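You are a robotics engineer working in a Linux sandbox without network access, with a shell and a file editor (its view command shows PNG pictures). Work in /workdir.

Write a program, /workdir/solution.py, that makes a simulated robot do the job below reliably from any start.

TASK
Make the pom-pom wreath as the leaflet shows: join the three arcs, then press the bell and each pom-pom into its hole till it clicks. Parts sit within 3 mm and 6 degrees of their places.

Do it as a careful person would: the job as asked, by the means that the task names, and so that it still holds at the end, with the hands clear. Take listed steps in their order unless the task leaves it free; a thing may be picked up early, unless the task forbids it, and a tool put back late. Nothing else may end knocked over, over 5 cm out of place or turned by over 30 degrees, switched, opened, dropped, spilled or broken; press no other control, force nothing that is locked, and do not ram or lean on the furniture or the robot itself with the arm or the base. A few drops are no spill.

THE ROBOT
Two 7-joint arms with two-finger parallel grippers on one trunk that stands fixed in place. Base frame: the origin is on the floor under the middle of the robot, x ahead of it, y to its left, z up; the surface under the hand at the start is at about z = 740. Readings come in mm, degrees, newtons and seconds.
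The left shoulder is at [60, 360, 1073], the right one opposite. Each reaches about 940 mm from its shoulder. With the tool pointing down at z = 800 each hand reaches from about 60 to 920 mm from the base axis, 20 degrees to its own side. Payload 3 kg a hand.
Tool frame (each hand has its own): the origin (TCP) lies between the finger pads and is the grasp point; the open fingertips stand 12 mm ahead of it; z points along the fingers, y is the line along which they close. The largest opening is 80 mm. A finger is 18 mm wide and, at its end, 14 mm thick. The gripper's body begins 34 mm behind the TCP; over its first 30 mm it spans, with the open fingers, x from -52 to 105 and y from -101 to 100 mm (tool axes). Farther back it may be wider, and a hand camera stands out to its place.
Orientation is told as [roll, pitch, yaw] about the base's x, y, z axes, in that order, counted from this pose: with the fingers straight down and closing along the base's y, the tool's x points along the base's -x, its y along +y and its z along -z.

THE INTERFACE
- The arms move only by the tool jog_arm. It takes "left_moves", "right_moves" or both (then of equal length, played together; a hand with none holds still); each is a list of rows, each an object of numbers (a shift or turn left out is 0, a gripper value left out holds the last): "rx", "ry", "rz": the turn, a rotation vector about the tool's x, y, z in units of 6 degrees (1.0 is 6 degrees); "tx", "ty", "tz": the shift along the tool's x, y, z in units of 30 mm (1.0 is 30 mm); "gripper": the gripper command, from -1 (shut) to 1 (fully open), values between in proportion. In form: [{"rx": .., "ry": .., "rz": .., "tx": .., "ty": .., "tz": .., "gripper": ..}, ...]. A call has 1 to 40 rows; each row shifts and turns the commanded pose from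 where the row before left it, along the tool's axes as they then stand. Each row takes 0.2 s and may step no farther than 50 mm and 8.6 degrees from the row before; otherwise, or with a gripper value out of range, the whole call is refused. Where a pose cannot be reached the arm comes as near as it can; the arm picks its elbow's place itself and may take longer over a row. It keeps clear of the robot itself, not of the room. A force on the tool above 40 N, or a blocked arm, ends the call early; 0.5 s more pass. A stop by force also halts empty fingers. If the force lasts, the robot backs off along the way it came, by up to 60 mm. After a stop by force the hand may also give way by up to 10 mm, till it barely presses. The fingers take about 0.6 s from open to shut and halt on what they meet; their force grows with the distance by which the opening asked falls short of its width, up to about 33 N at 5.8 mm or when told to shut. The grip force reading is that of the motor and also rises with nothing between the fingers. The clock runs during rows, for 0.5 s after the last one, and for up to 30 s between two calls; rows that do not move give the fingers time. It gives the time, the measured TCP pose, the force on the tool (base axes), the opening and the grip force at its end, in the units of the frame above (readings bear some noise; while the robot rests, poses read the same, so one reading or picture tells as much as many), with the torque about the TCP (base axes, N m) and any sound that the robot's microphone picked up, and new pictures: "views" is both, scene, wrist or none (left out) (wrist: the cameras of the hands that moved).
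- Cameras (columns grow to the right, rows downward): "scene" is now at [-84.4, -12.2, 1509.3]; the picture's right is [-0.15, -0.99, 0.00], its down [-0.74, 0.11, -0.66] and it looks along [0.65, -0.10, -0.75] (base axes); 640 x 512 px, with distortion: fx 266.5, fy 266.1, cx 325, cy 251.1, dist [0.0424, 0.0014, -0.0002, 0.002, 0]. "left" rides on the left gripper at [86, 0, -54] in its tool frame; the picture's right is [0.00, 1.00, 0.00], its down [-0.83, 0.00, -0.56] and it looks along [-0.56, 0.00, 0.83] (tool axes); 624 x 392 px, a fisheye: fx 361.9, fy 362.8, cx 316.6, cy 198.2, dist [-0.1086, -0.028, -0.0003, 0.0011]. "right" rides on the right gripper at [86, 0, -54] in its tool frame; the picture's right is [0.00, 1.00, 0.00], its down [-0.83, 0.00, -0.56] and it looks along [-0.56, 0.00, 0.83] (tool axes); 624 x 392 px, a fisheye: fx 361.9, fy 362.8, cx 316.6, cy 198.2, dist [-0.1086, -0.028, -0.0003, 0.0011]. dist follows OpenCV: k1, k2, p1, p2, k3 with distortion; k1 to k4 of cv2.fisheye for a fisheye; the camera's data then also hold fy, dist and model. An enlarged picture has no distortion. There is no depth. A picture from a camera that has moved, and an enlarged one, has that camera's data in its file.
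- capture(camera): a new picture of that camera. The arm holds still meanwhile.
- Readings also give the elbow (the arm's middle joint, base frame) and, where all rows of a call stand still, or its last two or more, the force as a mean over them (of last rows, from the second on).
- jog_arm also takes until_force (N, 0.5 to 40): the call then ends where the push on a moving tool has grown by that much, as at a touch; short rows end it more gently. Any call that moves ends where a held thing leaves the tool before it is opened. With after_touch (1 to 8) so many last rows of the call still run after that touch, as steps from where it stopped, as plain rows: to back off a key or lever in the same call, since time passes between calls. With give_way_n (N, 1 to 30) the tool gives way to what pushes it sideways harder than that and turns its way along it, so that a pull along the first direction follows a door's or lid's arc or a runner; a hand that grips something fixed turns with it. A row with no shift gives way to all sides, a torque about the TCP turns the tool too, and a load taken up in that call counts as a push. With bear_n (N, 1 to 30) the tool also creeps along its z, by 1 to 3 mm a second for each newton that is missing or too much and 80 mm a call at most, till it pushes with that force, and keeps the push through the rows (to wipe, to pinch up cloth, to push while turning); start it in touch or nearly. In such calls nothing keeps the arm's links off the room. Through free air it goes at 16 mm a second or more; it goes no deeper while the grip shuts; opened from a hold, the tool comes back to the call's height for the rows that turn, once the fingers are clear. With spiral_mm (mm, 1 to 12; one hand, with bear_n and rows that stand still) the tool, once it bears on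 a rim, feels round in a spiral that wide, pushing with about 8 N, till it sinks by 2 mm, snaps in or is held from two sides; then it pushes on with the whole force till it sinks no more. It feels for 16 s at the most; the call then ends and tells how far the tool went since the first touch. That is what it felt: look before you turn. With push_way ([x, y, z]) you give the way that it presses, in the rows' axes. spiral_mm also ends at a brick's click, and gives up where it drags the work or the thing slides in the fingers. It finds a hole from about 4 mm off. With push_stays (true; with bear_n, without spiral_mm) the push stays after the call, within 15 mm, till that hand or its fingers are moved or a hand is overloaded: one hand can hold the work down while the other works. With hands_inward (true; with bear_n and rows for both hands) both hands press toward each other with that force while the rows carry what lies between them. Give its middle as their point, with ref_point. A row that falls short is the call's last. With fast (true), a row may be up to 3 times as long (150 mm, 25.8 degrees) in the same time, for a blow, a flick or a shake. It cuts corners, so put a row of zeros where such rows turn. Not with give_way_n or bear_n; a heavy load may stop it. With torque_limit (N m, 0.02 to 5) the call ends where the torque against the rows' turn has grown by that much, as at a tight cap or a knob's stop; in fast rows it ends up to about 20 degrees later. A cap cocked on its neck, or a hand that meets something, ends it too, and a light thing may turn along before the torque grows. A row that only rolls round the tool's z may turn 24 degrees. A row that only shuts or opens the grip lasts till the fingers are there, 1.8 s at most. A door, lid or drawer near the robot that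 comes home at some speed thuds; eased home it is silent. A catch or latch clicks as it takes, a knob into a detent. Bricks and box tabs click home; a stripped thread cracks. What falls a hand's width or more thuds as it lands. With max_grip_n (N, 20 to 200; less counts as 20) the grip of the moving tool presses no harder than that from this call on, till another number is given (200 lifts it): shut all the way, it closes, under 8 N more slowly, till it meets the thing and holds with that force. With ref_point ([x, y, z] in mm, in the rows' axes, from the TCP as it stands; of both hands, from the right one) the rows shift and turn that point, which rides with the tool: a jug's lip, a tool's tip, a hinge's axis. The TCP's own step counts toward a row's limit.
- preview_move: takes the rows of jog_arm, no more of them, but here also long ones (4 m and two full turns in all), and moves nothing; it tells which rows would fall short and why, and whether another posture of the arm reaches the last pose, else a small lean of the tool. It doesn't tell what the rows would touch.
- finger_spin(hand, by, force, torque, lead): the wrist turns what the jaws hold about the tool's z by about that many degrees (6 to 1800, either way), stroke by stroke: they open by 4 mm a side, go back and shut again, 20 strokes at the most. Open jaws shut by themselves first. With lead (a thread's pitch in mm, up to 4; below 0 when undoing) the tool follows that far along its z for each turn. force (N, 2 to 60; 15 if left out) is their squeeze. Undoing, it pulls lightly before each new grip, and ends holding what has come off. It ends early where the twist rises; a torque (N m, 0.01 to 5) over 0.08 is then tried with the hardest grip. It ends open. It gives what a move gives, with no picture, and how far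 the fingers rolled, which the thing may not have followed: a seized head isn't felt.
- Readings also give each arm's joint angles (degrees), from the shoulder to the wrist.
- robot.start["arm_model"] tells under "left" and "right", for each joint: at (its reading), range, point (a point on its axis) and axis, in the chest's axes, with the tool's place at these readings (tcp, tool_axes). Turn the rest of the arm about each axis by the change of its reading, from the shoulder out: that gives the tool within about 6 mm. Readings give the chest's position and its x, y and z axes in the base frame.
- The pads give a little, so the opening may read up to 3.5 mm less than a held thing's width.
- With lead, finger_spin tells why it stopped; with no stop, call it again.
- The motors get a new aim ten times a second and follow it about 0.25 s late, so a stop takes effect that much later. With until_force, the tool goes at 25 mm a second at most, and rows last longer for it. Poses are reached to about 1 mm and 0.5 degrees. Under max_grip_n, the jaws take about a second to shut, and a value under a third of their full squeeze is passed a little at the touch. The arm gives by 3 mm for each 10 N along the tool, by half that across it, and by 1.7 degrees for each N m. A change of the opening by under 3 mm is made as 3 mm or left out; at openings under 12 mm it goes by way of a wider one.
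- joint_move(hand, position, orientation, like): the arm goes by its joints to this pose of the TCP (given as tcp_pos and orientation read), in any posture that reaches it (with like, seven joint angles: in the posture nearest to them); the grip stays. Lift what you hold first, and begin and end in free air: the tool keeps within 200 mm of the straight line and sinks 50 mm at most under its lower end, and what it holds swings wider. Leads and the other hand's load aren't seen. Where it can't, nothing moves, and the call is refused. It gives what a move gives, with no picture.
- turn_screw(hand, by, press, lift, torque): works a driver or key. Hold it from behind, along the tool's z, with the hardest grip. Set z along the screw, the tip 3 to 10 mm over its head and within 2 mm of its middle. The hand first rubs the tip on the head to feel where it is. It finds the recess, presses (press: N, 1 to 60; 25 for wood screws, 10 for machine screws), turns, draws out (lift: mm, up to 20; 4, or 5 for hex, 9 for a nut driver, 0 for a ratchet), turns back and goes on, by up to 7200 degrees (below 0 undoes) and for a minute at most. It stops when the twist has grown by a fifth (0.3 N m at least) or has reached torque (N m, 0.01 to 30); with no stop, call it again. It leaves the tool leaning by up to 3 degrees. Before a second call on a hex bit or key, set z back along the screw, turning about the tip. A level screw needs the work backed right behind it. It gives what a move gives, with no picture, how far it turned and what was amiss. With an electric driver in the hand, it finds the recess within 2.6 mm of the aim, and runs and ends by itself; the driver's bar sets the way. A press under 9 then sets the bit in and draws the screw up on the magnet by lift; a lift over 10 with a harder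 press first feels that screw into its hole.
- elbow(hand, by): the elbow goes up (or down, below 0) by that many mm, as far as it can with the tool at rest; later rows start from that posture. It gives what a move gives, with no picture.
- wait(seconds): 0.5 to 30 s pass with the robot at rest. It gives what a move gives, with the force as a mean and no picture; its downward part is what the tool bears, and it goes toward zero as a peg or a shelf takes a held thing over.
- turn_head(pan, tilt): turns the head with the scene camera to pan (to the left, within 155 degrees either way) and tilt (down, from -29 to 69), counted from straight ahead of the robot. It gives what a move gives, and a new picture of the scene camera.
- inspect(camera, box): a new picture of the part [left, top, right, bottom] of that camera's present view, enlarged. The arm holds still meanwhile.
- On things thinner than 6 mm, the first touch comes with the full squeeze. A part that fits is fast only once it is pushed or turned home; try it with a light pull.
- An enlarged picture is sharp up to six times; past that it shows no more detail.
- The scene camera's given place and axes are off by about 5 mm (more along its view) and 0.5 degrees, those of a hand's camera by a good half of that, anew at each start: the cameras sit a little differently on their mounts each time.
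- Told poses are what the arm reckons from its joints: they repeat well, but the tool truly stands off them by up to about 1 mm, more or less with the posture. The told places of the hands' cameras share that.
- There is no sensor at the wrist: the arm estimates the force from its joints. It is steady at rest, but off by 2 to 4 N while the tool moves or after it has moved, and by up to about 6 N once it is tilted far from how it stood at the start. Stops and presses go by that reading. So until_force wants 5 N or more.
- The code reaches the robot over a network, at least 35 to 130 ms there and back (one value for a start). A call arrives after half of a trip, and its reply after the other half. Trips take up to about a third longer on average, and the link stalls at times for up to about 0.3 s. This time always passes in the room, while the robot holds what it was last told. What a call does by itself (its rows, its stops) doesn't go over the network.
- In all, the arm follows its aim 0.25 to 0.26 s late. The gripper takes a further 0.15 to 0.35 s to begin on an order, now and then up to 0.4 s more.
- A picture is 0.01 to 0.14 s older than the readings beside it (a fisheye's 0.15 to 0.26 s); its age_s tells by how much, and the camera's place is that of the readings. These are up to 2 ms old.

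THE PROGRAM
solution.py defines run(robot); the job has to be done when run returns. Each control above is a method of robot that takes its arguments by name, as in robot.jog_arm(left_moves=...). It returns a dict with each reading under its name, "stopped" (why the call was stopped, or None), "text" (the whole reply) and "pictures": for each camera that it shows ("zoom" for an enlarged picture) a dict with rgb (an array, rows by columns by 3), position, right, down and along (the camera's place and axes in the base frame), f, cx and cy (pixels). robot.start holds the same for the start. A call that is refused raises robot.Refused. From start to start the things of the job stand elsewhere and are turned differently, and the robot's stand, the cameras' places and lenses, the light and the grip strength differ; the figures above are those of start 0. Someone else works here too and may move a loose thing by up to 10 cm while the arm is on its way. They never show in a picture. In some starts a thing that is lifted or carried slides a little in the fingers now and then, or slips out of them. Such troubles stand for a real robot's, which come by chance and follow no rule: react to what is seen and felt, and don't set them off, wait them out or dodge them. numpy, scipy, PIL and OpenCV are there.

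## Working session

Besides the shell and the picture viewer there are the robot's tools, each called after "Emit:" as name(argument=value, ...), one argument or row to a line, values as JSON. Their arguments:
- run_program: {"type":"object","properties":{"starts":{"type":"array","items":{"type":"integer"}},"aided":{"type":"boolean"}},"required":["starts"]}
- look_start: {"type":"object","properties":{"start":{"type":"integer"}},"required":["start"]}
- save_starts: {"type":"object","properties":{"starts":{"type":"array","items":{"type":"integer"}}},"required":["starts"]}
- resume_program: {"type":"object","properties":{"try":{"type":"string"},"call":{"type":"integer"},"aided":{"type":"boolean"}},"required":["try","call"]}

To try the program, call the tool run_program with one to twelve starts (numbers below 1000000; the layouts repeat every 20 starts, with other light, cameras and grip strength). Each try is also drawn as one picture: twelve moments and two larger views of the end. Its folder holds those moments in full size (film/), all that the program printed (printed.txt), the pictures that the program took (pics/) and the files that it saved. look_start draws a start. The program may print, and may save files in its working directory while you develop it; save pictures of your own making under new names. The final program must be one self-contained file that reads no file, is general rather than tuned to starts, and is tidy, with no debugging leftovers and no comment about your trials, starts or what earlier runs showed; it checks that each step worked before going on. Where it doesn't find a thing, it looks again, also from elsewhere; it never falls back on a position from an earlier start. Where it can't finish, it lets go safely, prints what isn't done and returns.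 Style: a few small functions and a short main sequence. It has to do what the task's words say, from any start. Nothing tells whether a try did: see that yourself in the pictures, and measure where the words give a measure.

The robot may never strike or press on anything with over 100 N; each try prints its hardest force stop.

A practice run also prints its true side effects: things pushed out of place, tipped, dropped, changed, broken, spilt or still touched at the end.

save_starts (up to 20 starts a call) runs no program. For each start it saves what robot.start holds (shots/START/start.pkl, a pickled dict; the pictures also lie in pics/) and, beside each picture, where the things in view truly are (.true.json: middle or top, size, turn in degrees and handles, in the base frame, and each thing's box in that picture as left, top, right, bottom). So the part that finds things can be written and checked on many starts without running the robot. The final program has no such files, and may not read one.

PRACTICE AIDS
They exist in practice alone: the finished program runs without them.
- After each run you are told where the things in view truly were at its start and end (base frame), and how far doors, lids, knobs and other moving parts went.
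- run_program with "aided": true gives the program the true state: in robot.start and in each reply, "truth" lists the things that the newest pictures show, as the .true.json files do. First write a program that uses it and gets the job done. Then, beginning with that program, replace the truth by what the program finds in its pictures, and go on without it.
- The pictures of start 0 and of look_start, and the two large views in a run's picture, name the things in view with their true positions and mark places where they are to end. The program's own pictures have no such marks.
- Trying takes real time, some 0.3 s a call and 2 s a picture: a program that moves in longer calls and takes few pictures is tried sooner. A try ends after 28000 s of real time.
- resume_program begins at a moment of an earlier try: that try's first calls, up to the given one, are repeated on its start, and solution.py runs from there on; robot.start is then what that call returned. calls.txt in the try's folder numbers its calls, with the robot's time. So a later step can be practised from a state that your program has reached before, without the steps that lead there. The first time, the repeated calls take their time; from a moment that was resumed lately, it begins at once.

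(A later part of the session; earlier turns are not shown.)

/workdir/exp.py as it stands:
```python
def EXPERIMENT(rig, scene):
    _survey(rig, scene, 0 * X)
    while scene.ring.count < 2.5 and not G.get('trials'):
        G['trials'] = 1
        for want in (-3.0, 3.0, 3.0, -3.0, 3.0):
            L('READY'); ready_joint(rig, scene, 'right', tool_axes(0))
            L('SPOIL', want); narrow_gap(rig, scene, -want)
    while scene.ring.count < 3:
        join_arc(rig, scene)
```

Emit:
resume_program(
  try="034_start100",
  call=124,
)

```text
start 100: the program ran to its end; ended at 562 s after 111 calls; force stops 0; side effects: none; picture: runs/037_start100/film.png
truly, at the start (base frame, mm): hanger arc middle [728.0, -17.0, 746.0], turned -73.0 degrees; wreath arc middle [468.0, -3.0, 746.0], turned 3.0 degrees; wreath arc middle [648.0, -185.0, 746.0], turned -179.0 degrees; big white pom-pom middle [539.0, 131.0, 760.0], turned -111.0 degrees; wreath bell middle [669.0, -192.0, 770.0], turned 21.0 degrees; big white pom-pom middle [743.0, 109.0, 760.0], turned 103.0 degrees; big green pom-pom middle [809.0, -313.0, 760.0], turned -179.0 degrees; big white pom-pom middle [767.0, -227.0, 760.0], turned -42.0 degrees; big red pom-pom middle [815.0, 50.0, 757.0], turned -101.0 degrees; big white pom-pom middle [887.0, 324.0, 757.0], turned 143.0 degrees; big green pom-pom middle [665.0, -14.0, 760.0], turned -37.0 degrees; big white pom-pom middle [566.0, -433.0, 760.0], turned -121.0 degrees; big red pom-pom middle [682.0, -241.0, 757.0], turned 106.0 degrees; big white pom-pom middle [798.0, -401.0, 760.0], turned -160.0 degrees; big green pom-pom middle [634.0, -80.0, 760.0], turned -160.0 degrees; pom-pom block middle [656.0, -329.0, 751.0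], turned -91.0 degrees
truly, at the end (base frame, mm): hanger arc middle [438.0, -131.0, 746.0], turned 179.0 degrees; wreath arc middle [501.0, -19.0, 746.0], turned -61.0 degrees; wreath arc middle [380.0, -17.0, 746.0], turned 59.0 degrees; big white pom-pom middle [539.0, 131.0, 760.0], turned -111.0 degrees; wreath bell middle [501.0, -275.0, 758.0], turned -77.0 degrees; big white pom-pom middle [743.0, 109.0, 760.0], turned 103.0 degrees; big green pom-pom middle [809.0, -313.0, 760.0], turned -179.0 degrees; big white pom-pom middle [767.0, -227.0, 760.0], turned -42.0 degrees; big red pom-pom middle [815.0, 50.0, 757.0], turned -101.0 degrees; big white pom-pom middle [887.0, 324.0, 757.0], turned 143.0 degrees; big green pom-pom middle [665.0, -14.0, 760.0], turned -37.0 degrees; big white pom-pom middle [566.0, -433.0, 760.0], turned -121.0 degrees; big red pom-pom middle [500.0, -350.0, 760.0], turned 10.0 degrees; big white pom-pom middle [798.0, -401.0, 760.0], turned -160.0 degrees; big green pom-pom middle [634.0, -80.0, 760.0], turned -160.0 degrees; mitten arm middle [435.0, 620.0, 784.0], turned -90.0 degrees
SystemError: too many setbacks: experiment over
time 562.3 misses 0
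```

```bash
cd /workdir && grep 'GAP\|SPOIL\|READY\|lower_arc' runs/037_start100/log.txt | head -80; ls; cat build.sh
```

```text
 332.3 c81 READY
 360.9 c83   GAP 0.99
 360.9 c83 SPOIL -3.0
 377.2 c92 READY
 382.3 c94   GAP -0.18
 382.3 c94 SPOIL 3.0
 399.5 c103 READY
 407.8 c106   GAP 1.18
 407.8 c106 SPOIL 3.0
 423.3 c114 READY
 431.0 c117   GAP 0.83
 431.0 c117 SPOIL -3.0
 445.1 c125 READY
 452.6 c128   GAP -0.69
 452.6 c128 SPOIL 3.0
 501.3 c152   GAP 3.02
 530.4 c164   GAP -0.83
 554.3 c173    jog lower_arc right [ 0.2 -0.1 15. ] [-0.   0.  -0.2] F [-0.2, -2.4, 0.5] w 44.1 
 557.0 c174    jog lower_arc right [-0.   0.4  0.4] [-0.1  0.1 -0.2] F [0.9, -1.1, 0.0] w 44.1 ['touch']
 557.7 c175    jog lower_arc right [0.1 0.4 0.4] [-0.1  0.1 -0.2] F [1.0, -1.0, 0.6] w 44.1 
__pycache__
build.sh
camlib.py
dev.py
devlog.py
devrun.py
e1.py
e2.py
e3.py
exp.py
exp_survey.py
final_033.py
lib0.py
lib1.py
mont.py
pics
pl.sh
resume.py
runs
s1_base.py
s2_survey.py
s3_close.py
s4_rig.py
s5_plan.py
s6_skills.py
s7_main.py
shots
solution.py
start0
sub.py
t1.py
t10.py
t11.py
t12.py
t13.py
t14.py
t15.py
t16.py
t17.py
t18.py
t19.py
t2.py
t20.py
t21.py
t22.py
t23.py
t24.py
t25.py
t26.py
t27.py
t28.py
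t29.py
t3.py
t30.py
t31.py
t32.py
t33.py
t34.py
t35.py
t36.py
t37.py
t38.py
t39.py
t4.py
t40.py
t41.py
t42.py
t43.py
t44.py
t45.py
t5.py
t6.py
t7.py
t8.py
t9.py
truth.py
v
#!/bin/sh
# build.sh            -> final program
# build.sh N [exp.py] -> program with dev logging, stops after N setbacks
if [ -n "$1" ]; then (cat s[1-7]_*.py; echo "DEV_MAX_SETBACKS = $1"; [ -n "$2" ] && cat $2; cat devlog.py) > solution.py; else cat s[1-7]_*.py > solution.py; fi
python3 -m py_compile solution.py && wc -l solution.py
```

```bash
cd /workdir && cat s6_skills.py
```

```text
# ---------------------------------------------------------------- moving the hands and the things

SURVEY_POSES = ((450, 420, 0, 15), (700, 420, 0, 8), (700, 110, 0, 8), (450, 110, 0, 15),
                (560, 170, -90, 15), (560, 200, -180, 0))  # x, y, yaw and pitch of the left hand
SURVEY_ORDER = {"left": (0, 1, 2, 3, 4, 5), "right": (3, 2, 1, 0, 4, 5)}
MEETING_POINT, MEETING_LEAN = np.array([520.0, 0.0, 905.0]), 49.5
PRESS_FORCE, ARM_STIFFNESS = 31.0, 3.3
IN_HOLE = (-2.0, SEAT_DEPTH - 3.5)  # how far short of its seat a pressed peg may stand that is in its hole
ON_WOOD = SEAT_DEPTH - 1.8  # and beyond which it surely is not
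PROBES = np.vstack([np.zeros((2, 3)), heading(np.array([180, 0, 120, 300, 240, 60]))])
PEG_LEAN = 2 * MEETING_LEAN - 90  # toward the taker's camera, which so sees the tip past the ball


def meeting_axes(hand):
    return tool_axes(-90 * SIDE[hand], -MEETING_LEAN)


def parked(hand):
    return Pose(np.array([470.0, 400.0 * SIDE[hand], 1020.0]), meeting_axes(hand))


def go(rig, scene, hand, goal, opening=None):
    """Travel over the things on the table, with what the hand holds."""
    points = np.vstack([hand_points(80)] + [rig.load[hand]] * (rig.load[hand] is not None))
    path = route(Room(scene), hand, rig.aim[hand], goal, points)
    rig.move({hand: path}, opening=None if opening is None else {hand: opening})


def park(rig, scene, hand):
    if np.linalg.norm(rig.aim[hand].at - parked(hand).at) > 25:
        go(rig, scene, hand, parked(hand))
    if rig.strayed(hand) > 20:
        rig.unwind(hand)


def travel(rig, scene, hand, goal, opening=None):
    """Like go, once the other hand is out of the way."""
    park(rig, scene, OTHER[hand])
    if rig.strayed(hand) > 75 and rig.load[hand] is None:
        park(rig, scene, hand)
    go(rig, scene, hand, goal, opening)


def survey(rig, scene, sway):
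    """Look over the whole table with both hands and map it; sway shifts the viewpoints."""
    views = []
    for step in range(len(SURVEY_POSES)):
        paths = {}
        for hand in HANDS:
            x, y, yaw, pitch = SURVEY_POSES[SURVEY_ORDER[hand][step]]
            paths[hand] = [Pose(np.array([x, y * SIDE[hand], 1040.0]) + sway, tool_axes(yaw * SIDE[hand], pitch))]
        rig.move(paths, opening=dict.fromkeys(HANDS, 0))
        views += rig.look(*HANDS)
    rig.move({hand: [parked(hand)] for hand in HANDS})
    if scene.fixed is None:
        learn_greys(views)
        calibrate(views)
    map_table(views, scene)


def look_at_ball(rig, scene, ball, hand, pose, opening):
    travel(rig, scene, hand, pose, opening)
    if not observe(ball, *rig.look(hand), scene):
        scene.doubted.append(ball)
        raise Setback(f"the {NAME[ball.kind]} is not where it was seen")


def look_at_arc(rig, scene, arc, hand, pose, opening):
    travel(rig, scene, hand, pose, opening)
    frame, shown = fit_frame(*rig.look(hand), arc.frame, arc.count)
    if len(shown) < 3:
        raise Setback("an arc is not where it was seen")
    arc.set_frame(frame)


def close_in(rig, scene, thing, plans, hands=HANDS):
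    """Hover over the best of the plans and look again, till the look bears it out; None if none does."""
    for _ in range(3):
        plan = choose(Room(scene, [thing]), plans(thing), hands)
        if plan is None:
            return None
        first = plan.poses[0]
        if isinstance(thing, Ball):
            look_at_ball(rig, scene, thing, plan.hand, Pose(thing.at, first.axes).backed(80), plan.opening)
        else:
            look_at_arc(rig, scene, thing, plan.hand, first.backed(100), plan.opening)
        alike = [other for other in plans(thing) if other.poses[0].angle_to(first) < 32]
        if plan := choose(Room(scene, [thing]), alike, [plan.hand]):
            return plan
    return None


def take_hold(rig, plan, thinnest, thickest):
    """Go down to the plan's first pose and shut the fingers on a part of such a width."""
    hand, pose = plan.hand, plan.poses[0]
    rig.move({hand: [pose.backed(36)]}, opening={hand: plan.opening})
    rig.move({hand: [pose]}, step=5, until_force=12)
    came_to = rig.grip(hand, 0)
    if not max(thinnest - 4, 2.5) < came_to < thickest + 2:
        rig.grip(hand, max(plan.opening, came_to + 8))
        raise Setback(f"the fingers shut to {came_to:.0f} mm, not to {thinnest:.0f}")


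def grasp(rig, scene, plan, thing, thinnest, thickest):
    """Take hold of a thing and lift it; gives the pose at which it was taken."""
    scene.failed_grips.append(plan.poses[0])
    take_hold(rig, plan, thinnest, thickest)
    hand, pose = plan.hand, rig.pose(plan.hand)
    rig.load[hand] = pose.to_tool(thing.outline() - 20 * UP)
    rig.move({hand: [rig.aim[hand].backed(12), rig.aim[hand].backed(12).shifted(30 * UP)]}, step=10)
    scene.failed_grips.clear()
    return pose


def let_go(rig, hand, opening):
    rig.grip(hand, opening)
    rig.load[hand] = None
    rig.move({hand: [rig.aim[hand].backed(40)]}, step=14)


def put_down(rig, scene, hand, pose, opening):
    """Lower what the hand holds to that pose, or till it touches, and let go."""
    travel(rig, scene, hand, pose.shifted(28 * UP))
    rig.try_move({hand: [pose]}, step=4, until_force=7)
    let_go(rig, hand, opening)


def lay_ball_aside(rig, scene, ball):
    """Take a ball to a free place and lay it there with its peg level; tells whether there was room to."""
    plan = close_in(rig, scene, ball, ball_grips)
    if plan is None:
        return False
    hand = plan.hand
    held = ball.moved_by(plan.poses[0].inverse())
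    release = choose(Room(scene, [ball]), ball_releases(held, free_spots(scene, [ball], hand, ball.at, 65)), [hand])
    if release is None:
        raise Setback("there is no room to put a ball down")
    grasp(rig, scene, plan, ball, 2 * ball.radius, 2 * ball.radius + PEG)
    put_down(rig, scene, hand, release.poses[0], max(release.opening, rig.opening(hand) + 12))
    vars(ball).update(vars(held.moved_by(release.poses[0])))
    return True


def clear_balls(rig, scene, in_the_way):
    """Lay aside those of the balls in the way that can be got at; one may free the next."""
    waiting = [ball for ball in scene.balls if in_the_way(ball) and not scene.is_doubted(ball)]
    for _ in range(2):
        waiting = [ball for ball in waiting if not lay_ball_aside(rig, scene, ball)]


def free_arc(rig, scene, arc, plans):
    """Clear the balls off an arc, and from beside it till the fingers have room; gives the best plan."""
    for gap in (3, 25, 55):
        clear_balls(rig, scene, lambda ball: min(gap_to(arc, at[None]) - r for at, r in ball.spheres()) < gap)
        if plan := choose(Room(scene, [arc]), plans(arc)):
            return plan
    return None


def lift_arc(rig, scene, arc, plans, hands=HANDS):
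    """Gives the plan that was followed and the arc's frame in the tool's."""
    plan = close_in(rig, scene, arc, plans, hands)
    if plan is None:
        raise Setback("there is no room to take hold of an arc")
    held = grasp(rig, scene, plan, arc, OUTER - INNER, OUTER - INNER + 1).inverse() @ arc.frame
    held.at[1] = np.copysign(HOLE_CIRCLE, held.at[1])
    return plan, held


def carry_arc(rig, scene, arc, goals):
    plans = partial(arc_grips, goals=goals)
    if free_arc(rig, scene, arc, plans) is None:
        plans = partial(plans, least_margin=MARGINS[1])
    plan, held = lift_arc(rig, scene, arc, plans)
    put_down(rig, scene, plan.hand, plan.poses[1].shifted(-0.5 * UP), 62)
    arc.set_frame(plan.poses[1] @ held)
    look_at_arc(rig, scene, arc, plan.hand, plan.poses[1].backed(100), 62)


def lay_arc_aside(rig, scene, arc):
    spot = free_spots(scene, [], "left" if arc.point(0)[1] > 0 else "right", arc.point(0), 115)[0]
    carry_arc(rig, scene, arc, [Arc(at_height(spot, ARC_TOP) - 70 * heading(a), a) for a in range(0, 360, 45)])


def clear_arcs(rig, scene, place, but):
    """Move the loose arcs that lie on a place."""
    for arc in [arc for arc in scene.arcs if arc is not but and gap_to(place, arc.outline()) < 12]:
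        lay_arc_aside(rig, scene, arc)


def clear_site(rig, scene):
    clear_balls(rig, scene, lambda ball: level_distance(ball.at, scene.site.centre) < RING_ROOM + 10)


# ---------------------------------------------------------------- the ring

def lay_hanger(rig, scene):
    """Step 1: the arc with the loop goes where there is room for the whole ring."""
    if len(scene.arcs) < 3:
        raise Setback("not all three arcs are in sight")
    hangers = [arc for arc in scene.arcs if arc.has_loop]
    scene.site = choose_site(scene, (hangers or scene.arcs)[0])
    if len(hangers) != 1:
        loops = np.vstack([arc.loop() for arc in scene.arcs])
        clear_balls(rig, scene, lambda ball: level_distance(ball.at, loops).min() < 35)
        raise Setback("it is not clear which arc has the loop")
    hanger = hangers[0]
    clear_site(rig, scene)
    if level_distance(hanger.outline(), scene.site.outline()).max() > 1:
        clear_arcs(rig, scene, scene.site, hanger)
        carry_arc(rig, scene, hanger, [scene.site])
    scene.arcs.remove(hanger)
    scene.ring = scene.site = hanger


def look_at_ring(rig, scene, hand, axes, count):
    """Look down on the ring, fitted as that many arcs; gives the view, its frame and the holes that show."""
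    middle = replace(scene.ring, count=count).holes().mean(0)
    travel(rig, scene, hand, Pose(middle + 25 * axes[:, 0], axes).backed(135), 62)
    view, = rig.look(hand)
    return view, *fit_frame(view, scene.ring.frame, count)


def gap_error(view, frame):
    """How much too wide the gap is that two joined arcs leave for the last one."""
    first, second = (fit_frame(view, Pose(frame.at, frame.axes @ turn(UP * by)), 1)[0] for by in (0, 120))
    socket, tab = HOLE_CIRCLE * heading(np.array([-60, 60]))
    return level_distance(first.to_base(socket), second.to_base(tab)) - level_distance(socket, tab)


def narrow_gap(rig, scene, by):
    """Turn the second arc in the play of its joint, so that the gap narrows by that much."""
    second, joint = Arc(scene.ring.centre, scene.ring.angle + 120), scene.ring.point(60)
    spin = turn(UP * np.degrees(by / (1.5 * HOLE_CIRCLE)))
    if plan := choose(Room(scene, [scene.ring]), arc_grips(second, [second], pitches=(0,))):
        travel(rig, scene, plan.hand, plan.poses[0].backed(60), plan.opening)
        take_hold(rig, plan, OUTER - INNER, OUTER - INNER + 1)
        rig.try_move({plan.hand: [Pose(joint - spin @ joint, spin) @ rig.aim[plan.hand]]}, rest=2)
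        let_go(rig, plan.hand, 62)


def ready_joint(rig, scene, hand, axes):
    """See that the ring can take its next arc; gives the frame which that arc is to have."""
    ring = scene.ring
    for tries_left in (3, 2, 1, 0):
        view, frame, shown = look_at_ring(rig, scene, hand, axes, ring.count)
        if len(shown) < 3 * ring.count:
            raise Setback("the ring is not where it was")
        ring.set_frame(frame)
        error = gap_error(view, frame) if ring.count == 2 else 0
        if abs(error) < 1.5 or not tries_left:
            return Pose(frame.at, frame.axes @ turn(UP * 120 * ring.count))
        narrow_gap(rig, scene, error)


def lower_arc(rig, hand, pose):
    """Lower an arc into its joints; where it catches on one, feel round till it drops in."""
    rig.move({hand: [pose.shifted(15 * UP)]}, step=4)
    for radius in (1.5, 3.0, None):
        rig.try_move({hand: [pose.shifted(-2 * UP)]}, step=2, until_force=7)
        above = rig.pose(hand).at[2] - pose.at[2]
        if above < 2.5:  # stop pushing, or the fingers would drop on the table as they open
            return rig.move({hand: [Pose(at_height(rig.aim[hand].at, pose.at[2] + above), rig.aim[hand].axes)]})
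        if radius:
            circle = [pose.shifted((above - 2) * UP + radius * heading(angle)) for angle in range(0, 361, 30)]
            rig.move({hand: circle + [pose.shifted((above - 2) * UP)]})
    raise Setback("the arc caught on the joint")


def join_arc(rig, scene):
    """Steps 2 and 3: an arc's socket is lowered over the ring's tab."""
    if not scene.arcs:
        raise Setback("no loose arc is in sight")
    ring, place = scene.ring, scene.ring.next_arc()
    arc = min(scene.arcs, key=lambda arc: gap_to(place, arc.outline()))
    clear_site(rig, scene)
    clear_arcs(rig, scene, place, arc)
    plans = partial(arc_grips, goals=[place], senses=(1,), pitches=(0,))
    plan = free_arc(rig, scene, arc, plans)
    if plan is None:
        return lay_arc_aside(rig, scene, arc)
    hand = plan.hand
    goal = ready_joint(rig, scene, hand, plan.poses[1].axes)
    _, held = lift_arc(rig, scene, arc, plans, [hand])
    travel(rig, scene, hand, (goal @ held.inverse()).shifted(25 * UP))
    frame, shown = fit_frame(*rig.look(hand), rig.pose(hand) @ held, 1, tilt_slack=0.5, height_slack=2.0)
    middle = ARC_FRAME_HOLES[:4].mean(0)
    if len(shown) < 2 or abs(frame.to_base(middle) - (rig.pose(hand) @ held).to_base(middle))[2] > 4:
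        raise Setback("the arc has slid in the fingers")
    pose = goal @ frame.inverse() @ rig.pose(hand)
    lower_arc(rig, hand, pose)
    let_go(rig, hand, 62)
    _, frame, shown = look_at_ring(rig, scene, hand, pose.axes, ring.count + 1)
    if np.bincount(shown // 4, minlength=ring.count + 1).min() < 3:
        raise Setback("the arc does not sit in the ring")
    scene.arcs.remove(arc)
    ring.set_frame(frame)
    ring.count += 1


# ---------------------------------------------------------------- the bell and the pom-poms

def pinch_peg(rig, scene, ball):
    """Pick a ball up by its peg, laying it elsewhere first if need be; gives the hand and the ball in its frame."""
    for _ in range(12):
        if plan := close_in(rig, scene, ball, peg_pinches):
            held = ball.moved_by(grasp(rig, scene, plan, ball, PEG_WIDTH, PEG_WIDTH).inverse())
            scene.balls.remove(ball)
            return plan.hand, replace(held, at=held.at * [1, 0, 1], peg=unit(held.peg * [1, 0, 0.4]))
        if not ball.peg_is_sure and len(close_views(ball)) < 3 and (plan := choose(Room(scene), ball_views(ball))):
            look_at_ball(rig, scene, ball, plan.hand, plan.poses[0], plan.opening)
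        elif not lay_ball_aside(rig, scene, ball):
            clear_balls(rig, scene, lambda other: other is not ball and level_distance(other.at, ball.at) < 140)
    raise Setback(f"the peg of a {NAME[ball.kind]} cannot be reached")


def hand_over(rig, scene, giver, held):
    """The other hand takes the ball from behind, along its peg; gives the ball in its tool frame."""
    taker = OTHER[giver]
    axes = meeting_axes(giver) @ turn(Y * np.degrees(np.arcsin(held.peg[2])))
    travel(rig, scene, giver, Pose(MEETING_POINT - axes @ held.at, axes))
    rig.move({taker: [Pose(MEETING_POINT, meeting_axes(taker)).backed(75)]}, opening={taker: 66})
    view, = rig.look(taker)
    ball = held.moved_by(rig.pose(giver))
    pose = Pose(sight_held_ball(view, ball), meeting_axes(taker))
    rig.move({taker: [pose.backed(30), pose]}, step=15)
    if abs(rig.grip(taker, 0) - 2 * ball.radius + 1) > 3:
        rig.grip(taker, 66)
        raise Setback(f"the other hand did not get hold of the {NAME[ball.kind]}")
    rig.load[taker] = lattice(64, *[(-32, 32)] * 3)
    let_go(rig, giver, 26)
    rig.move({giver: [rig.aim[giver].backed(40), parked(giver)]})
    return taker, Ball(ball.kind, 0.5 * UP, turn(Y * PEG_LEAN) @ UP, True)


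def seat_pose(scene, hand, held, k, like=None):
    plans = [plan for plan in insertions(held, scene.ring, k) if like is None or plan.poses[0].angle_to(like) < 60]
    plan = choose(Room(scene), plans, [hand])
    if plan is None:
        raise Setback("there is no room over the hole")
    return plan.poses[0]


def deepened(held, depth):
    """A held ball that lies that much farther out of the hand, on the camera's line of sight to its tip."""
    sight = held.tip - CAMERA_AT
    return replace(held, at=held.at + sight * depth / (sight @ held.peg))


def measure_peg(rig, scene, hand, held, axes):
    """Look at the held ball's peg against the bare table inside the ring; gives the ball as it sits."""
    sight = unit(axes @ (held.tip - CAMERA_AT))
    tip = at_height(scene.ring.centre + 25 * sight, TABLE) + sight * 85 / sight[2]
    travel(rig, scene, hand, Pose(tip - axes @ held.tip, axes))
    view, = rig.look(hand)
    tip = find_tip(view, held.moved_by(rig.pose(hand)))
    if tip is None:
        raise Setback("the peg does not show")
    shift = rig.pose(hand).to_tool(tip) - held.tip
    return deepened(replace(held, at=held.at + shift), -shift @ held.peg / 2)  # it is off sideways more than in depth


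def find_hole(rig, scene, hand, pose, k):
    rig.move({hand: [pose.shifted(65 * UP - 35 * pose.axes[:, 0])]})
    frame, shown = fit_frame(*rig.look(hand), scene.ring.frame, 3)
    if not len(shown) or level_distance(frame.to_base(ARC_FRAME_HOLES[shown]), scene.ring.hole(k)).min() > 15:
        raise Setback("the hole is not where it should be")
    scene.ring.set_frame(frame)
    rig.move({hand: [pose.shifted(30 * UP)]})


def press(rig, hand, seat):
    """Set the peg down lightly and, if it dips in, push till it clicks; gives how far short of its seat it stands."""
    height = 2.5
    for _ in range(6):
        reached = rig.try_move({hand: [seat.shifted(height * UP)]}, step=2, rest=1, until_force=PRESS_FORCE - 6)
        missing = PRESS_FORCE - rig.push(hand)
        if "snap" in rig.sounds or rig.pose(hand).at[2] - seat.at[2] > ON_WOOD or missing < 3 or not reached:
            break
        height -= min(missing / ARM_STIFFNESS, 6)
    short = rig.pose(hand).at[2] - seat.at[2]
    rig.try_move({hand: [rig.pose(hand)]})
    return short


def insert(rig, hand, seat, held):
    """Try the peg in one place; gives whether it clicked, and how far short of its seat it stands."""
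    rig.move({hand: [rig.aim[hand].shifted(5 * UP), seat.shifted((SEAT_DEPTH + 5) * UP)]}, step=15, rest=1)
    rig.aim[hand], rig.sounds = rig.pose(hand), ""
    for tries_left in (2, 1, 0):
        short = press(rig, hand, seat)
        clicked = "snap" in rig.sounds
        if clicked or not tries_left or not IN_HOLE[0] < short < IN_HOLE[1]:
            return clicked, short
        rig.grip(hand, 2 * held.radius + 6)  # a peg that jams rights itself once it is let go
        rig.grip(hand, 0)


def seat_ball(rig, scene, hand, held, k):
    """Aim the peg at hole k, feel round about till it goes in, and press; tells whether it clicked."""
    seat = seat_pose(scene, hand, held, k)
    for spread in (2.0, 3.4, 1.2):
        held = measure_peg(rig, scene, hand, held, seat.axes)
        find_hole(rig, scene, hand, seat_pose(scene, hand, held, k, seat), k)
        for tried, probe in enumerate(PROBES):
            seat = seat_pose(scene, hand, held, k, seat)
            clicked, short = insert(rig, hand, seat.shifted(spread * seat.axes @ probe), held)
            if clicked or IN_HOLE[0] < short < IN_HOLE[1]:
                return clicked
            if not IN_HOLE[0] < short < SEAT_DEPTH + 12:
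                raise Setback("the peg met neither its hole nor the wood beside it")
            if not tried:  # it stands on the wood, which tells how far it sticks out of the hand
                held = deepened(held, short - SEAT_DEPTH)
        rig.move({hand: [rig.aim[hand].shifted(30 * UP)]}, step=10)
    raise Setback("the peg does not find its hole")


def fit_ball(rig, scene, kind, k):
    """Steps 4 to 7: fetch a ball of that kind and press it into hole k."""
    clear_site(rig, scene)
    balls = [ball for ball in scene.balls if ball.kind == kind]
    if not balls:
        raise Setback(f"no loose {NAME[kind]} is in sight")
    ball = min(balls, key=lambda ball: (choose(Room(scene, [ball]), peg_pinches(ball)) is None, not ball.peg_is_sure))
    hand, held = hand_over(rig, scene, *pinch_peg(rig, scene, ball))
    if not seat_ball(rig, scene, hand, held, k):
        scene.unclicked.append(k)
    scene.filled[k] = kind
    let_go(rig, hand, 2 * held.radius + 10)
```

```bash
cd /workdir && cat exp.py; sed -n '1,400p' runs/037_start100/log.txt | cut -c1-200 | tail -90
```

```text
def EXPERIMENT(rig, scene):
    _survey(rig, scene, 0 * X)
    while scene.ring.count < 2.5 and not G.get('trials'):
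        G['trials'] = 1
        for want in (-3.0, 3.0, 3.0, -3.0, 3.0):
            L('READY'); ready_joint(rig, scene, 'right', tool_axes(0))
            L('SPOIL', want); narrow_gap(rig, scene, -want)
    while scene.ring.count < 3:
        join_arc(rig, scene)
 304.9 c68 stand_clear
 332.3 c81 survey [([305.0, -244.0], 310, 1, False), ([431.0, -62.0], 272, 2, True)] b495,-275 r498,-342 r809,48? g640,-77 g660,-8 g814,-311 w542,137 w559,-428 w745,102 w762,-221 w804,-398 w882,325?
 332.3 c81 READY
 360.9 c83   fit look_at_ring 2 [0 1 2 3 4 5 6 7] moved [-0.7 -0.1  0.9] [ 1.   0.9 -0. ]
 360.9 c83   GAP 0.99
 360.9 c83 SPOIL -3.0
 377.2 c92 READY
 382.3 c94   fit look_at_ring 2 [0 1 2 3 4 5 6 7] moved [0.6 1.1 0. ] [-0.  -0.2  0.3]
 382.3 c94   GAP -0.18
 382.3 c94 SPOIL 3.0
 399.5 c103 READY
 407.8 c106   fit look_at_ring 2 [0 1 2 3 4 5 6 7] moved [1.6 1.6 0.8] [ 1.   0.9 -1. ]
 407.8 c106   GAP 1.18
 407.8 c106 SPOIL 3.0
 423.3 c114 READY
 431.0 c117   fit look_at_ring 2 [0 1 2 3 4 5 6 7] moved [2.  0.6 0.9] [ 0.9  0.7 -1.1]
 431.0 c117   GAP 0.83
 431.0 c117 SPOIL -3.0
 445.1 c125 READY
 452.6 c128   fit look_at_ring 2 [0 1 2 3 4 5 6 7] moved [ 1.   1.5 -0.7] [-0.4 -0.1  0. ]
 452.6 c128   GAP -0.69
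 452.6 c128 SPOIL 3.0
 467.4 c136 join_arc
 467.4 c136 carry_arc
 477.4 c140   fit look_at_arc 1 [0 1 2 3] moved [-0.5 -0.6 -0.5] [ 0.   0.  -0.8]
 484.6 c144   grasped right [ 386.9 -279.   754. ] [-0.3  0.2 67.1] err [ 0.5 -0.5  0. ] w 44.3 cost -6
 494.3 c150   fit look_at_arc 1 [0 1 2] moved [ 0.7 -0.4 -0.1] [ 0.   0.  -0.3]
 494.3 c150 join_arc
 501.3 c152   fit look_at_ring 2 [0 1 2 3 4 5 6 7] moved [ 2.6  1.2 -0.5] [-0.7  0.2 -1.3]
 501.3 c152   GAP 3.02
 510.7 c154   unwind right [-119.8, 49.8, 100.2] [-23.7, -7.0, -0.4] 
 530.4 c164   fit look_at_ring 2 [0 1 2 3 4 5 6 7] moved [ 1.3  2.  -0.6] [ 0.1 -0.2  0.2]
 530.4 c164   GAP -0.83
 538.4 c166   fit look_at_arc 1 [0 1 2 3] moved [ 0.3 -0.  -0.4] [ 0.   0.1 -0.1]
 544.7 c170   grasped right [ 433.2 -494.5  754.2] [ 0.  -0.2 -0.6] err [ 0.  -0.2  0.2] w 44.1 cost -9
 553.0 c172   fit join_arc 1 [1 2 3] moved [ 0.2  0.4 -0.4] [ 0.1 -0.1 -0.6]
 554.3 c173    jog lower_arc right [ 0.2 -0.1 15. ] [-0.   0.  -0.2] F [-0.2, -2.4, 0.5] w 44.1 
 557.0 c174    jog lower_arc right [-0.   0.4  0.4] [-0.1  0.1 -0.2] F [0.9, -1.1, 0.0] w 44.1 ['touch']
 557.7 c175    jog lower_arc right [0.1 0.4 0.4] [-0.1  0.1 -0.2] F [1.0, -1.0, 0.6] w 44.1 
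 562.3 c179   fit look_at_ring 3 [ 0  1  2  3  4  5  6  7  8  9 10 11] moved [-0.1  0.2 -0.5] [ 0.4  0.  -0.2]
 562.3 c179 SystemError: too many setbacks: experiment over
```

```bash
cd /workdir && cat s7_main.py; cat s4_rig.py; cat t42.py | head -60
```

```text
# ---------------------------------------------------------------- the job

PATIENCE = 10  # setbacks in a row at one step of the leaflet


def open_holes(scene):
    return [(kind, k) for kind, holes in LEAFLET for k in holes if k not in scene.filled]


def progress(scene):
    return len(scene.filled) + (scene.ring.count if scene.ring else 0)


def assemble(rig, scene):
    """Carry on with the leaflet's steps from wherever the work stands."""
    if scene.ring is None:
        lay_hanger(rig, scene)
    while scene.ring.count < 3:
        join_arc(rig, scene)
    for kind, k in open_holes(scene):
        fit_ball(rig, scene, kind, k)


def stand_clear(rig, scene):
    """Draw the hands back, lay down whatever they still hold, and park them."""
    if scene.fixed is None:
        return
    for hand in HANDS:
        if rig.pose(hand).at[2] < 950:
            rig.try_move({hand: [rig.aim[hand].backed(50)]}, step=15)
        if rig.opening(hand) < 2.5:
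            rig.load[hand] = None
    for hand in sorted(HANDS, key=lambda hand: rig.load[hand] is not None):
        if rig.load[hand] is not None:
            spot = free_spots(scene, [], hand, rig.pose(hand).at, abs(rig.load[hand]).max() + 25)[0]
            put_down(rig, scene, hand, Pose(at_height(spot, TABLE + 14), tool_axes(-45 * SIDE[hand])), 70)
        park(rig, scene, hand)


def report(scene):
    undone = ["the arcs are not all joined"] * (scene.ring is None or scene.ring.count < 3)
    undone += [f"hole {k} lacks its {NAME[kind]}" for kind, k in open_holes(scene)]
    undone += [f"the {NAME[scene.filled[k]]} in hole {k} did not click" for k in scene.unclicked]
    print("Not done: " + "; ".join(undone) + "." if undone else "The wreath is made.")


def run(robot):
    rig, scene, setbacks = Rig(robot), Scene(), []
    while open_holes(scene) and setbacks.count(progress(scene)) < PATIENCE:
        try:
            stand_clear(rig, scene)
            survey(rig, scene, 35 * heading(140.0 * len(setbacks)) * bool(setbacks))
            assemble(rig, scene)
        except (Setback, ValueError) as setback:  # the latter from a fit that has nothing to go on
            print(f"Setback: {setback}.")
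            setbacks.append(progress(scene))
    for _ in range(3):
        with suppress(Setback):
            stand_clear(rig, scene)
            break
    report(scene)


# ---------------------------------------------------------------- the robot

ROW_SHIFT, ROW_TURN, MOST_ROWS = 48.0, 8.2, 40
CAMERA_AT = np.array([86.0, 0.0, -54.0])
ELBOW_ON_TOP = [-23, -8, 0, 140, 45, 77, -135]  # the joint angles of a parked arm


def shoulder(hand):
    return np.array([60.0, 360.0 * SIDE[hand], 1073.0])


def lean_and_yaw(hand, pose):
    """The tool's lean as a rotation vector, its yaw, and the yaw at which the wrist is mid-range."""
    along = pose.axes[:, 2]
    axis = np.cross(along, UP)
    lean = axis / (np.linalg.norm(axis) + 1e-9) * np.degrees(np.arccos(np.clip(-along[2], -1, 1)))
    easiest = bearing(pose.at - shoulder(hand)) - 45 * SIDE[hand]
    yaw = bearing(-(turn(lean).T @ pose.axes)[:, 0])
    return lean, easiest + wrapped(yaw - easiest), easiest


def poses_between(hand, start, end, step=ROW_SHIFT):
    """Poses one row apart on a straight line; the yaw goes the way round that the wrist can."""
    (lean, yaw, _), (last_lean, last_yaw, _) = lean_and_yaw(hand, start), lean_and_yaw(hand, end)
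    swing = np.linalg.norm(last_lean - lean)
    angle = np.hypot(abs(last_yaw - yaw) + 0.4 * swing, swing)
    count = int(np.ceil(max(np.linalg.norm(end.at - start.at) / step, angle / ROW_TURN, 1)))
    return [Pose(start.at + share * (end.at - start.at),
                 turn(lean + share * (last_lean - lean)) @ tool_axes(yaw + share * (last_yaw - yaw)))
            for share in np.arange(1, count + 1) / count]


def row_between(start, end):
    spin = Rotation.from_matrix(start.axes.T @ end.axes).as_rotvec(degrees=True)
    return dict(zip(("tx", "ty", "tz", "rx", "ry", "rz"), map(float, [*start.to_tool(end.at) / 30, *spin / 6])))


def finger_corners(pose, opening):
    """The corners of boxes round the pad and the shank of each finger."""
    boxes = (((-2, 17), (-6, 15)), ((-2, 30), (-36, 0)))
    return [pose.to_base(np.array([[x, side * (opening / 2 + y), z] for x, y, z in product((-12, 12), *box)]))
            for side in (1, -1) for box in boxes]


class Rig:
    """Moves the hands, works the grips and takes pictures."""

    def __init__(self, robot):
        self.robot, self.state = robot, robot.start
        self.aim = {hand: self.pose(hand) for hand in HANDS}
        self.cameras = {hand: Camera() for hand in HANDS}
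        self.load = dict.fromkeys(HANDS)
        self.sounds = ""

    def pose(self, hand):
        angles = Rotation.from_euler("xyz", self.state[hand + "_orientation"], degrees=True)
        return Pose(np.array(self.state[hand + "_tcp_pos"], float), angles.as_matrix() @ tool_axes(0))

    def opening(self, hand):
        return self.state[hand + "_grip_width"]

    def push(self, hand):
        return self.state[hand + "_ft_force"][2]

    def strayed(self, hand):
        """How far the upper arm is rolled; the elbow wanders as the arm works."""
        return abs(self.state[hand + "_joint angles"][2])

    def unwind(self, hand):
        with suppress(self.robot.Refused):
            self.state = self.robot.joint_move(hand=hand, position=self.state[hand + "_tcp_pos"],
                                               orientation=self.state[hand + "_orientation"], like=ELBOW_ON_TOP)
            self.aim[hand] = self.pose(hand)

    def jog(self, rows, **options):
        try:
            self.state = self.robot.jog_arm(**{hand + "_moves": moves for hand, moves in rows.items()}, **options)
        except self.robot.Refused as refusal:
            self.aim.update({hand: self.pose(hand) for hand in rows})
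            raise Setback(f"a move was refused: {refusal}") from None
        self.sounds += "".join(line for line in self.state["text"].splitlines() if line.startswith("heard"))
        if self.state["stopped"]:
            self.aim.update({hand: self.pose(hand) for hand in rows})
        return not self.state["stopped"]

    def try_move(self, paths, opening=None, rest=0, step=ROW_SHIFT, **options):
        """Take each hand through its poses; tells whether they got there without a stop."""
        rows = {}
        for hand, path in paths.items():
            poses = [self.aim[hand]]
            for goal in path:
                poses += poses_between(hand, poses[-1], goal, step)
            rows[hand] = [row_between(*pair) for pair in zip(poses, poses[1:])]
            self.aim[hand] = poses[-1]
        for hand, width in (opening or {}).items():
            rows[hand][0]["gripper"] = width / 40 - 1
        count = max(map(len, rows.values())) + rest
        rows = {hand: moves + [{}] * (count - len(moves)) for hand, moves in rows.items()}
        return all(self.jog({hand: moves[first:first + MOST_ROWS] for hand, moves in rows.items()}, **options)
                   for first in range(0, count, MOST_ROWS))

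    def move(self, paths, **options):
        if not self.try_move(paths, **options):
            raise Setback(f"the arm was stopped: {self.state['stopped']}")
        for hand in paths:
            if np.linalg.norm(self.pose(hand).at - self.aim[hand].at) > 20:
                self.aim[hand] = self.pose(hand)
                raise Setback(f"the {hand} hand fell short")

    def grip(self, hand, opening):
        """Open or shut the fingers; gives the opening that they came to."""
        self.jog({hand: [{"gripper": opening / 40 - 1}]})
        return self.opening(hand)

    def look(self, *hands):
        """Let hands come to rest in free air and take a picture from each."""
        self.jog({hand: [{}] * 2 for hand in hands}, views="wrist")
        self.aim.update({hand: self.pose(hand) for hand in hands})
        return [View(self.state["pictures"][hand], self.cameras[hand],
                     finger_corners(self.pose(hand), self.opening(hand))) for hand in hands]
import numpy as np
from scipy.optimize import least_squares
# order: hanger, arc, arc (x,y,turn); then w b w g w r w g w r w g (x,y)
D={
84:"340 -10 62 412 -117 -178 468 -11 -58 470 16 346 13 349 -112 430 38 495 -68 389 -133 435 -132 325 -72 384 37 494 -23 324 -27 473 -108",
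85:"349 -60 60 476 -65 -60 416 -169 180 479 -38 355 -37 332 -77 478 -163 438 -185 393 -185 353 -162 332 -122 394 -15 501 -77 501 -123 439 -15",
86:"485 -8 -64 356 -3 55 408 -111 175 481 15 500 -26 497 -71 443 41 398 45 356 25 346 -99 327 -58 429 -129 384 -125 330 -12 471 -109",
87:"346 61 60 474 58 -59 415 -47 -180 500 1 351 84 476 86 437 108 352 -40 499 46 437 -63 329 -1 329 44 392 -63 390 107 477 -39",
88:"418 6 178 482 117 -62 362 121 58 505 58 396 0 337 110 336 64 402 170 361 149 440 -2 447 168 485 144 507 104 357 24 481 20",
89:"482 -61 -121 416 48 -1 354 -55 119 394 64 476 -85 500 -45 501 0 479 40 440 64 330 3 391 -106 436 -106 330 -42 352 -82 354 42",
90:"545 -84 -122 480 27 -2 417 -75 118 394 -17 539 -107 499 -128 452 -126 414 -103 392 -62 562 -68 564 -22 458 43 504 42 543 18 418 22",
91:"542 -1 -59 414 -8 61 477 -111 -179 390 -21 560 -17 561 -63 538 -104 414 -106 454 -128 536 22 496 43 500 -127 412 19 451 43 390 -66",
92:"539 -1 -60 471 -109 179 411 -5 60 533 22 556 -18 386 -17 494 45 556 -64 448 -124 493 -125 533 -102 409 -101 409 23 448 45 386 -61",
93:"406 -83 118 534 -81 -122 477 24 -1 454 40 389 -65 559 -70 415 19 391 -20 535 -109 495 -130 560 -25 539 15 500 39 410 -106 449 -129",
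94:"544 35 -60 416 30 60 476 -74 180 391 18 562 18 414 -67 499 80 561 -27 414 58 539 58 538 -67 498 -90 453 -90 453 80 391 -28",
95:"417 -142 -178 473 -26 -58 353 -30 62 500 -84 394 -149 439 -148 478 -124 388 22 498 -37 354 -128 330 -88 328 -43 350 -3 475 1 435 23"}
h=lambda a:np.array([np.cos(np.radians(a)),np.sin(np.radians(a))])
for s,t in D.items():
    v=np.array(t.split(),float); A=v[:9].reshape(3,3); B=v[9:].reshape(12,2)
    a=A[0,2]+90; c=A[0,:2]-79.25*h(a)
    arcs=[(np.linalg.norm(x[:2]-c-69.75*h(a+120*round((x[2]-A[0,2])/120))),abs((x[2]-A[0,2]+60)%120-60)) for x in A[1:]]
    H=np.array([c+88*h(a-15+30*k) for k in range(12)]); d=np.linalg.norm(B[:,None]-H,axis=2); pat=['?']*12
    for kind,k in zip('wbwgwrwgwrwg',d.argmin(1)): pat[k]=kind
    print(s,''.join(pat),'balls max off %.1f'%d.min(1).max(),'arcs max off %.1f mm %.0f deg'%tuple(np.max(arcs,0)))
```

```bash
cd /workdir && ./build.sh && awk 'length>120{print FILENAME": "FNR}' solution.py; python3 -m pyflakes solution.py 2>&1 | head; python3 - <<'E'
import ast,re
src=open('/workdir/solution.py').read()
t=ast.parse(src)
names=[]
for n in t.body:
    if isinstance(n,(ast.FunctionDef,ast.ClassDef)): names.append(n.name)
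    if isinstance(n,ast.ClassDef):
        names+=[m.name for m in n.body if isinstance(m,ast.FunctionDef) and not m.name.startswith('__')]
    if isinstance(n,ast.Assign):
        for tg in n.targets:
            names+=[x.id for x in ast.walk(tg) if isinstance(x,ast.Name)]
    if isinstance(n,(ast.Import,ast.ImportFrom)): names+=[(a.asname or a.name) for a in n.names]
print([n for n in names if len(re.findall(r'\b'+n+r'\b',src))<2])
print(re.findall(r'open\(|imwrite|pickle|truth|print\(.*',src))
E
grep -n '#' solution.py | cut -c1-170; diff final_033.py solution.py | head -150
```

```text
1645 solution.py
python3.13: No module named pyflakes
['run']
['print(outlines, shape=MAP_SHAPE):', 'print([outline_of(middle, angle)], (2 * reach + 1,) * 2)', 'print([outline_of(place, best_angle[cell])])', 'print([arc.outline()] + [arc.loop()] * arc.has_loop)] = ARC_TOP', 'print(self.blocks)] = BLOCK_TOP', 'print(ball.outline(2) for ball in balls)', 'print(scene.blocks)', 'print([scene.ring.outline()]), 2)', 'print(ball.outline(2) for ball in scene.balls + scene.seated())', 'print(scene.blocks))', 'print("Not done: " + "; ".join(undone) + "." if undone else "The wreath is made.")', 'print(f"Setback: {setback}.")']
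19:# The kit. An arc's own frame has its origin in the ring's middle and its x axis through the
20:# arc's middle; the tab is at +60 degrees and the socket at -60.
27:FLUFF = 1.4  # a pom-pom looks that much bigger than it is to the fingers
29:COLLAR, PEG = 3.0, 12.0  # how far their ends stand out from the ball
31:BLUNT = 0.7  # a peg looks that much shorter than it is
32:# The leaflet's steps 4 to 7; the holes are counted round the ring from the one at the loop.
45:# ---------------------------------------------------------------- geometry
179:# ---------------------------------------------------------------- pictures
310:# ---------------------------------------------------------------- the survey of the table
594:# ---------------------------------------------------------------- close looks
660:    if ball.kind == "white":  # from near by, its speckles tell it from paper
752:    if ball.kind == "bell":  # its rim and the haloes of its glints have the tint of wood
823:# ---------------------------------------------------------------- the robot
827:ELBOW_ON_TOP = [-23, -8, 0, 140, 45, 77, -135]  # the joint angles of a parked arm
945:# ---------------------------------------------------------------- planning
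948:RING_ROOM = 150.0  # kept free of loose things round the ring's middle
956:# Points of the hand in its tool frame: the body, its rear, the camera and the wrist.
1154:# ---------------------------------------------------------------- moving the hands and the things
1157:                (560, 170, -90, 15), (560, 200, -180, 0))  # x, y, yaw and pitch of the left hand
1161:IN_HOLE = (-2.0, SEAT_DEPTH - 3.5)  # how far short of its seat a pressed peg may stand that is in its hole
1162:ON_WOOD = SEAT_DEPTH - 1.8  # and beyond which it surely is not
1164:PEG_LEAN = 2 * MEETING_LEAN - 90  # toward the taker's camera, which so sees the tip past the ball
1348:# ---------------------------------------------------------------- the ring
1415:        if above < 2.5:  # stop pushing, or the fingers would drop on the table as they open
1454:# ---------------------------------------------------------------- the bell and the pom-poms
1513:    return deepened(replace(held, at=held.at + shift), -shift @ held.peg / 2)  # it is off sideways more than in depth
1548:        rig.grip(hand, 2 * held.radius + 6)  # a peg that jams rights itself once it is let go
1565:            if not tried:  # it stands on the wood, which tells how far it sticks out of the hand
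1585:# ---------------------------------------------------------------- the job
1587:PATIENCE = 10  # setbacks in a row at one step of the leaflet
1638:        except (Setback, ValueError) as setback:  # the latter from a fit that has nothing to go on
932,935d931
<     def ease(self, hand):
<         """Stop pushing, and stay there."""
<         self.try_move({hand: [self.pose(hand)]})
< 
1250,1251c1246,1247
< def grasp(rig, scene, plan, thing, thinnest, thickest):
<     """Go down to the plan's first pose, shut the fingers on a part of such a width, and lift it."""
---
> def take_hold(rig, plan, thinnest, thickest):
>     """Go down to the plan's first pose and shut the fingers on a part of such a width."""
1253d1248
<     scene.failed_grips.append(pose)
1260c1255,1261
<     pose = rig.pose(hand)
---
> 
> 
> def grasp(rig, scene, plan, thing, thinnest, thickest):
>     """Take hold of a thing and lift it; gives the pose at which it was taken."""
>     scene.failed_grips.append(plan.poses[0])
>     take_hold(rig, plan, thinnest, thickest)
>     hand, pose = plan.hand, rig.pose(plan.hand)
1369c1370
<     """Look down on the ring, fitted as that many arcs; gives its frame and the holes that show."""
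---
>     """Look down on the ring, fitted as that many arcs; gives the view, its frame and the holes that show."""
1372c1373,1406
<     return fit_frame(*rig.look(hand), scene.ring.frame, count)
---
>     view, = rig.look(hand)
>     return view, *fit_frame(view, scene.ring.frame, count)
> 
> 
> def gap_error(view, frame):
>     """How much too wide the gap is that two joined arcs leave for the last one."""
>     first, second = (fit_frame(view, Pose(frame.at, frame.axes @ turn(UP * by)), 1)[0] for by in (0, 120))
>     socket, tab = HOLE_CIRCLE * heading(np.array([-60, 60]))
>     return level_distance(first.to_base(socket), second.to_base(tab)) - level_distance(socket, tab)
> 
> 
> def narrow_gap(rig, scene, by):
>     """Turn the second arc in the play of its joint, so that the gap narrows by that much."""
>     second, joint = Arc(scene.ring.centre, scene.ring.angle + 120), scene.ring.point(60)
>     spin = turn(UP * np.degrees(by / (1.5 * HOLE_CIRCLE)))
>     if plan := choose(Room(scene, [scene.ring]), arc_grips(second, [second], pitches=(0,))):
>         travel(rig, scene, plan.hand, plan.poses[0].backed(60), plan.opening)
>         take_hold(rig, plan, OUTER - INNER, OUTER - INNER + 1)
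>         rig.try_move({plan.hand: [Pose(joint - spin @ joint, spin) @ rig.aim[plan.hand]]}, rest=2)
>         let_go(rig, plan.hand, 62)
> 
> 
> def ready_joint(rig, scene, hand, axes):
>     """See that the ring can take its next arc; gives the frame which that arc is to have."""
>     ring = scene.ring
>     for tries_left in (3, 2, 1, 0):
>         view, frame, shown = look_at_ring(rig, scene, hand, axes, ring.count)
>         if len(shown) < 3 * ring.count:
>             raise Setback("the ring is not where it was")
>         ring.set_frame(frame)
>         error = gap_error(view, frame) if ring.count == 2 else 0
>         if abs(error) < 1.5 or not tries_left:
>             return Pose(frame.at, frame.axes @ turn(UP * 120 * ring.count))
>         narrow_gap(rig, scene, error)
1381,1382c1415,1416
<         if above < 2.5:
<             return rig.ease(hand)
---
>         if above < 2.5:  # stop pushing, or the fingers would drop on the table as they open
>             return rig.move({hand: [Pose(at_height(rig.aim[hand].at, pose.at[2] + above), rig.aim[hand].axes)]})
1402,1406c1436
<     frame, shown = look_at_ring(rig, scene, hand, plan.poses[1].axes, ring.count)
<     if len(shown) < 3 * ring.count:
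<         raise Setback("the ring is not where it was")
<     ring.set_frame(frame)
<     goal = Pose(frame.at, frame.axes @ turn(UP * 120 * ring.count))
---
>     goal = ready_joint(rig, scene, hand, plan.poses[1].axes)
1416c1446
<     frame, shown = look_at_ring(rig, scene, hand, pose.axes, ring.count + 1)
---
>     _, frame, shown = look_at_ring(rig, scene, hand, pose.axes, ring.count + 1)
1505c1535
<     rig.ease(hand)
---
>     rig.try_move({hand: [rig.pose(hand)]})
```

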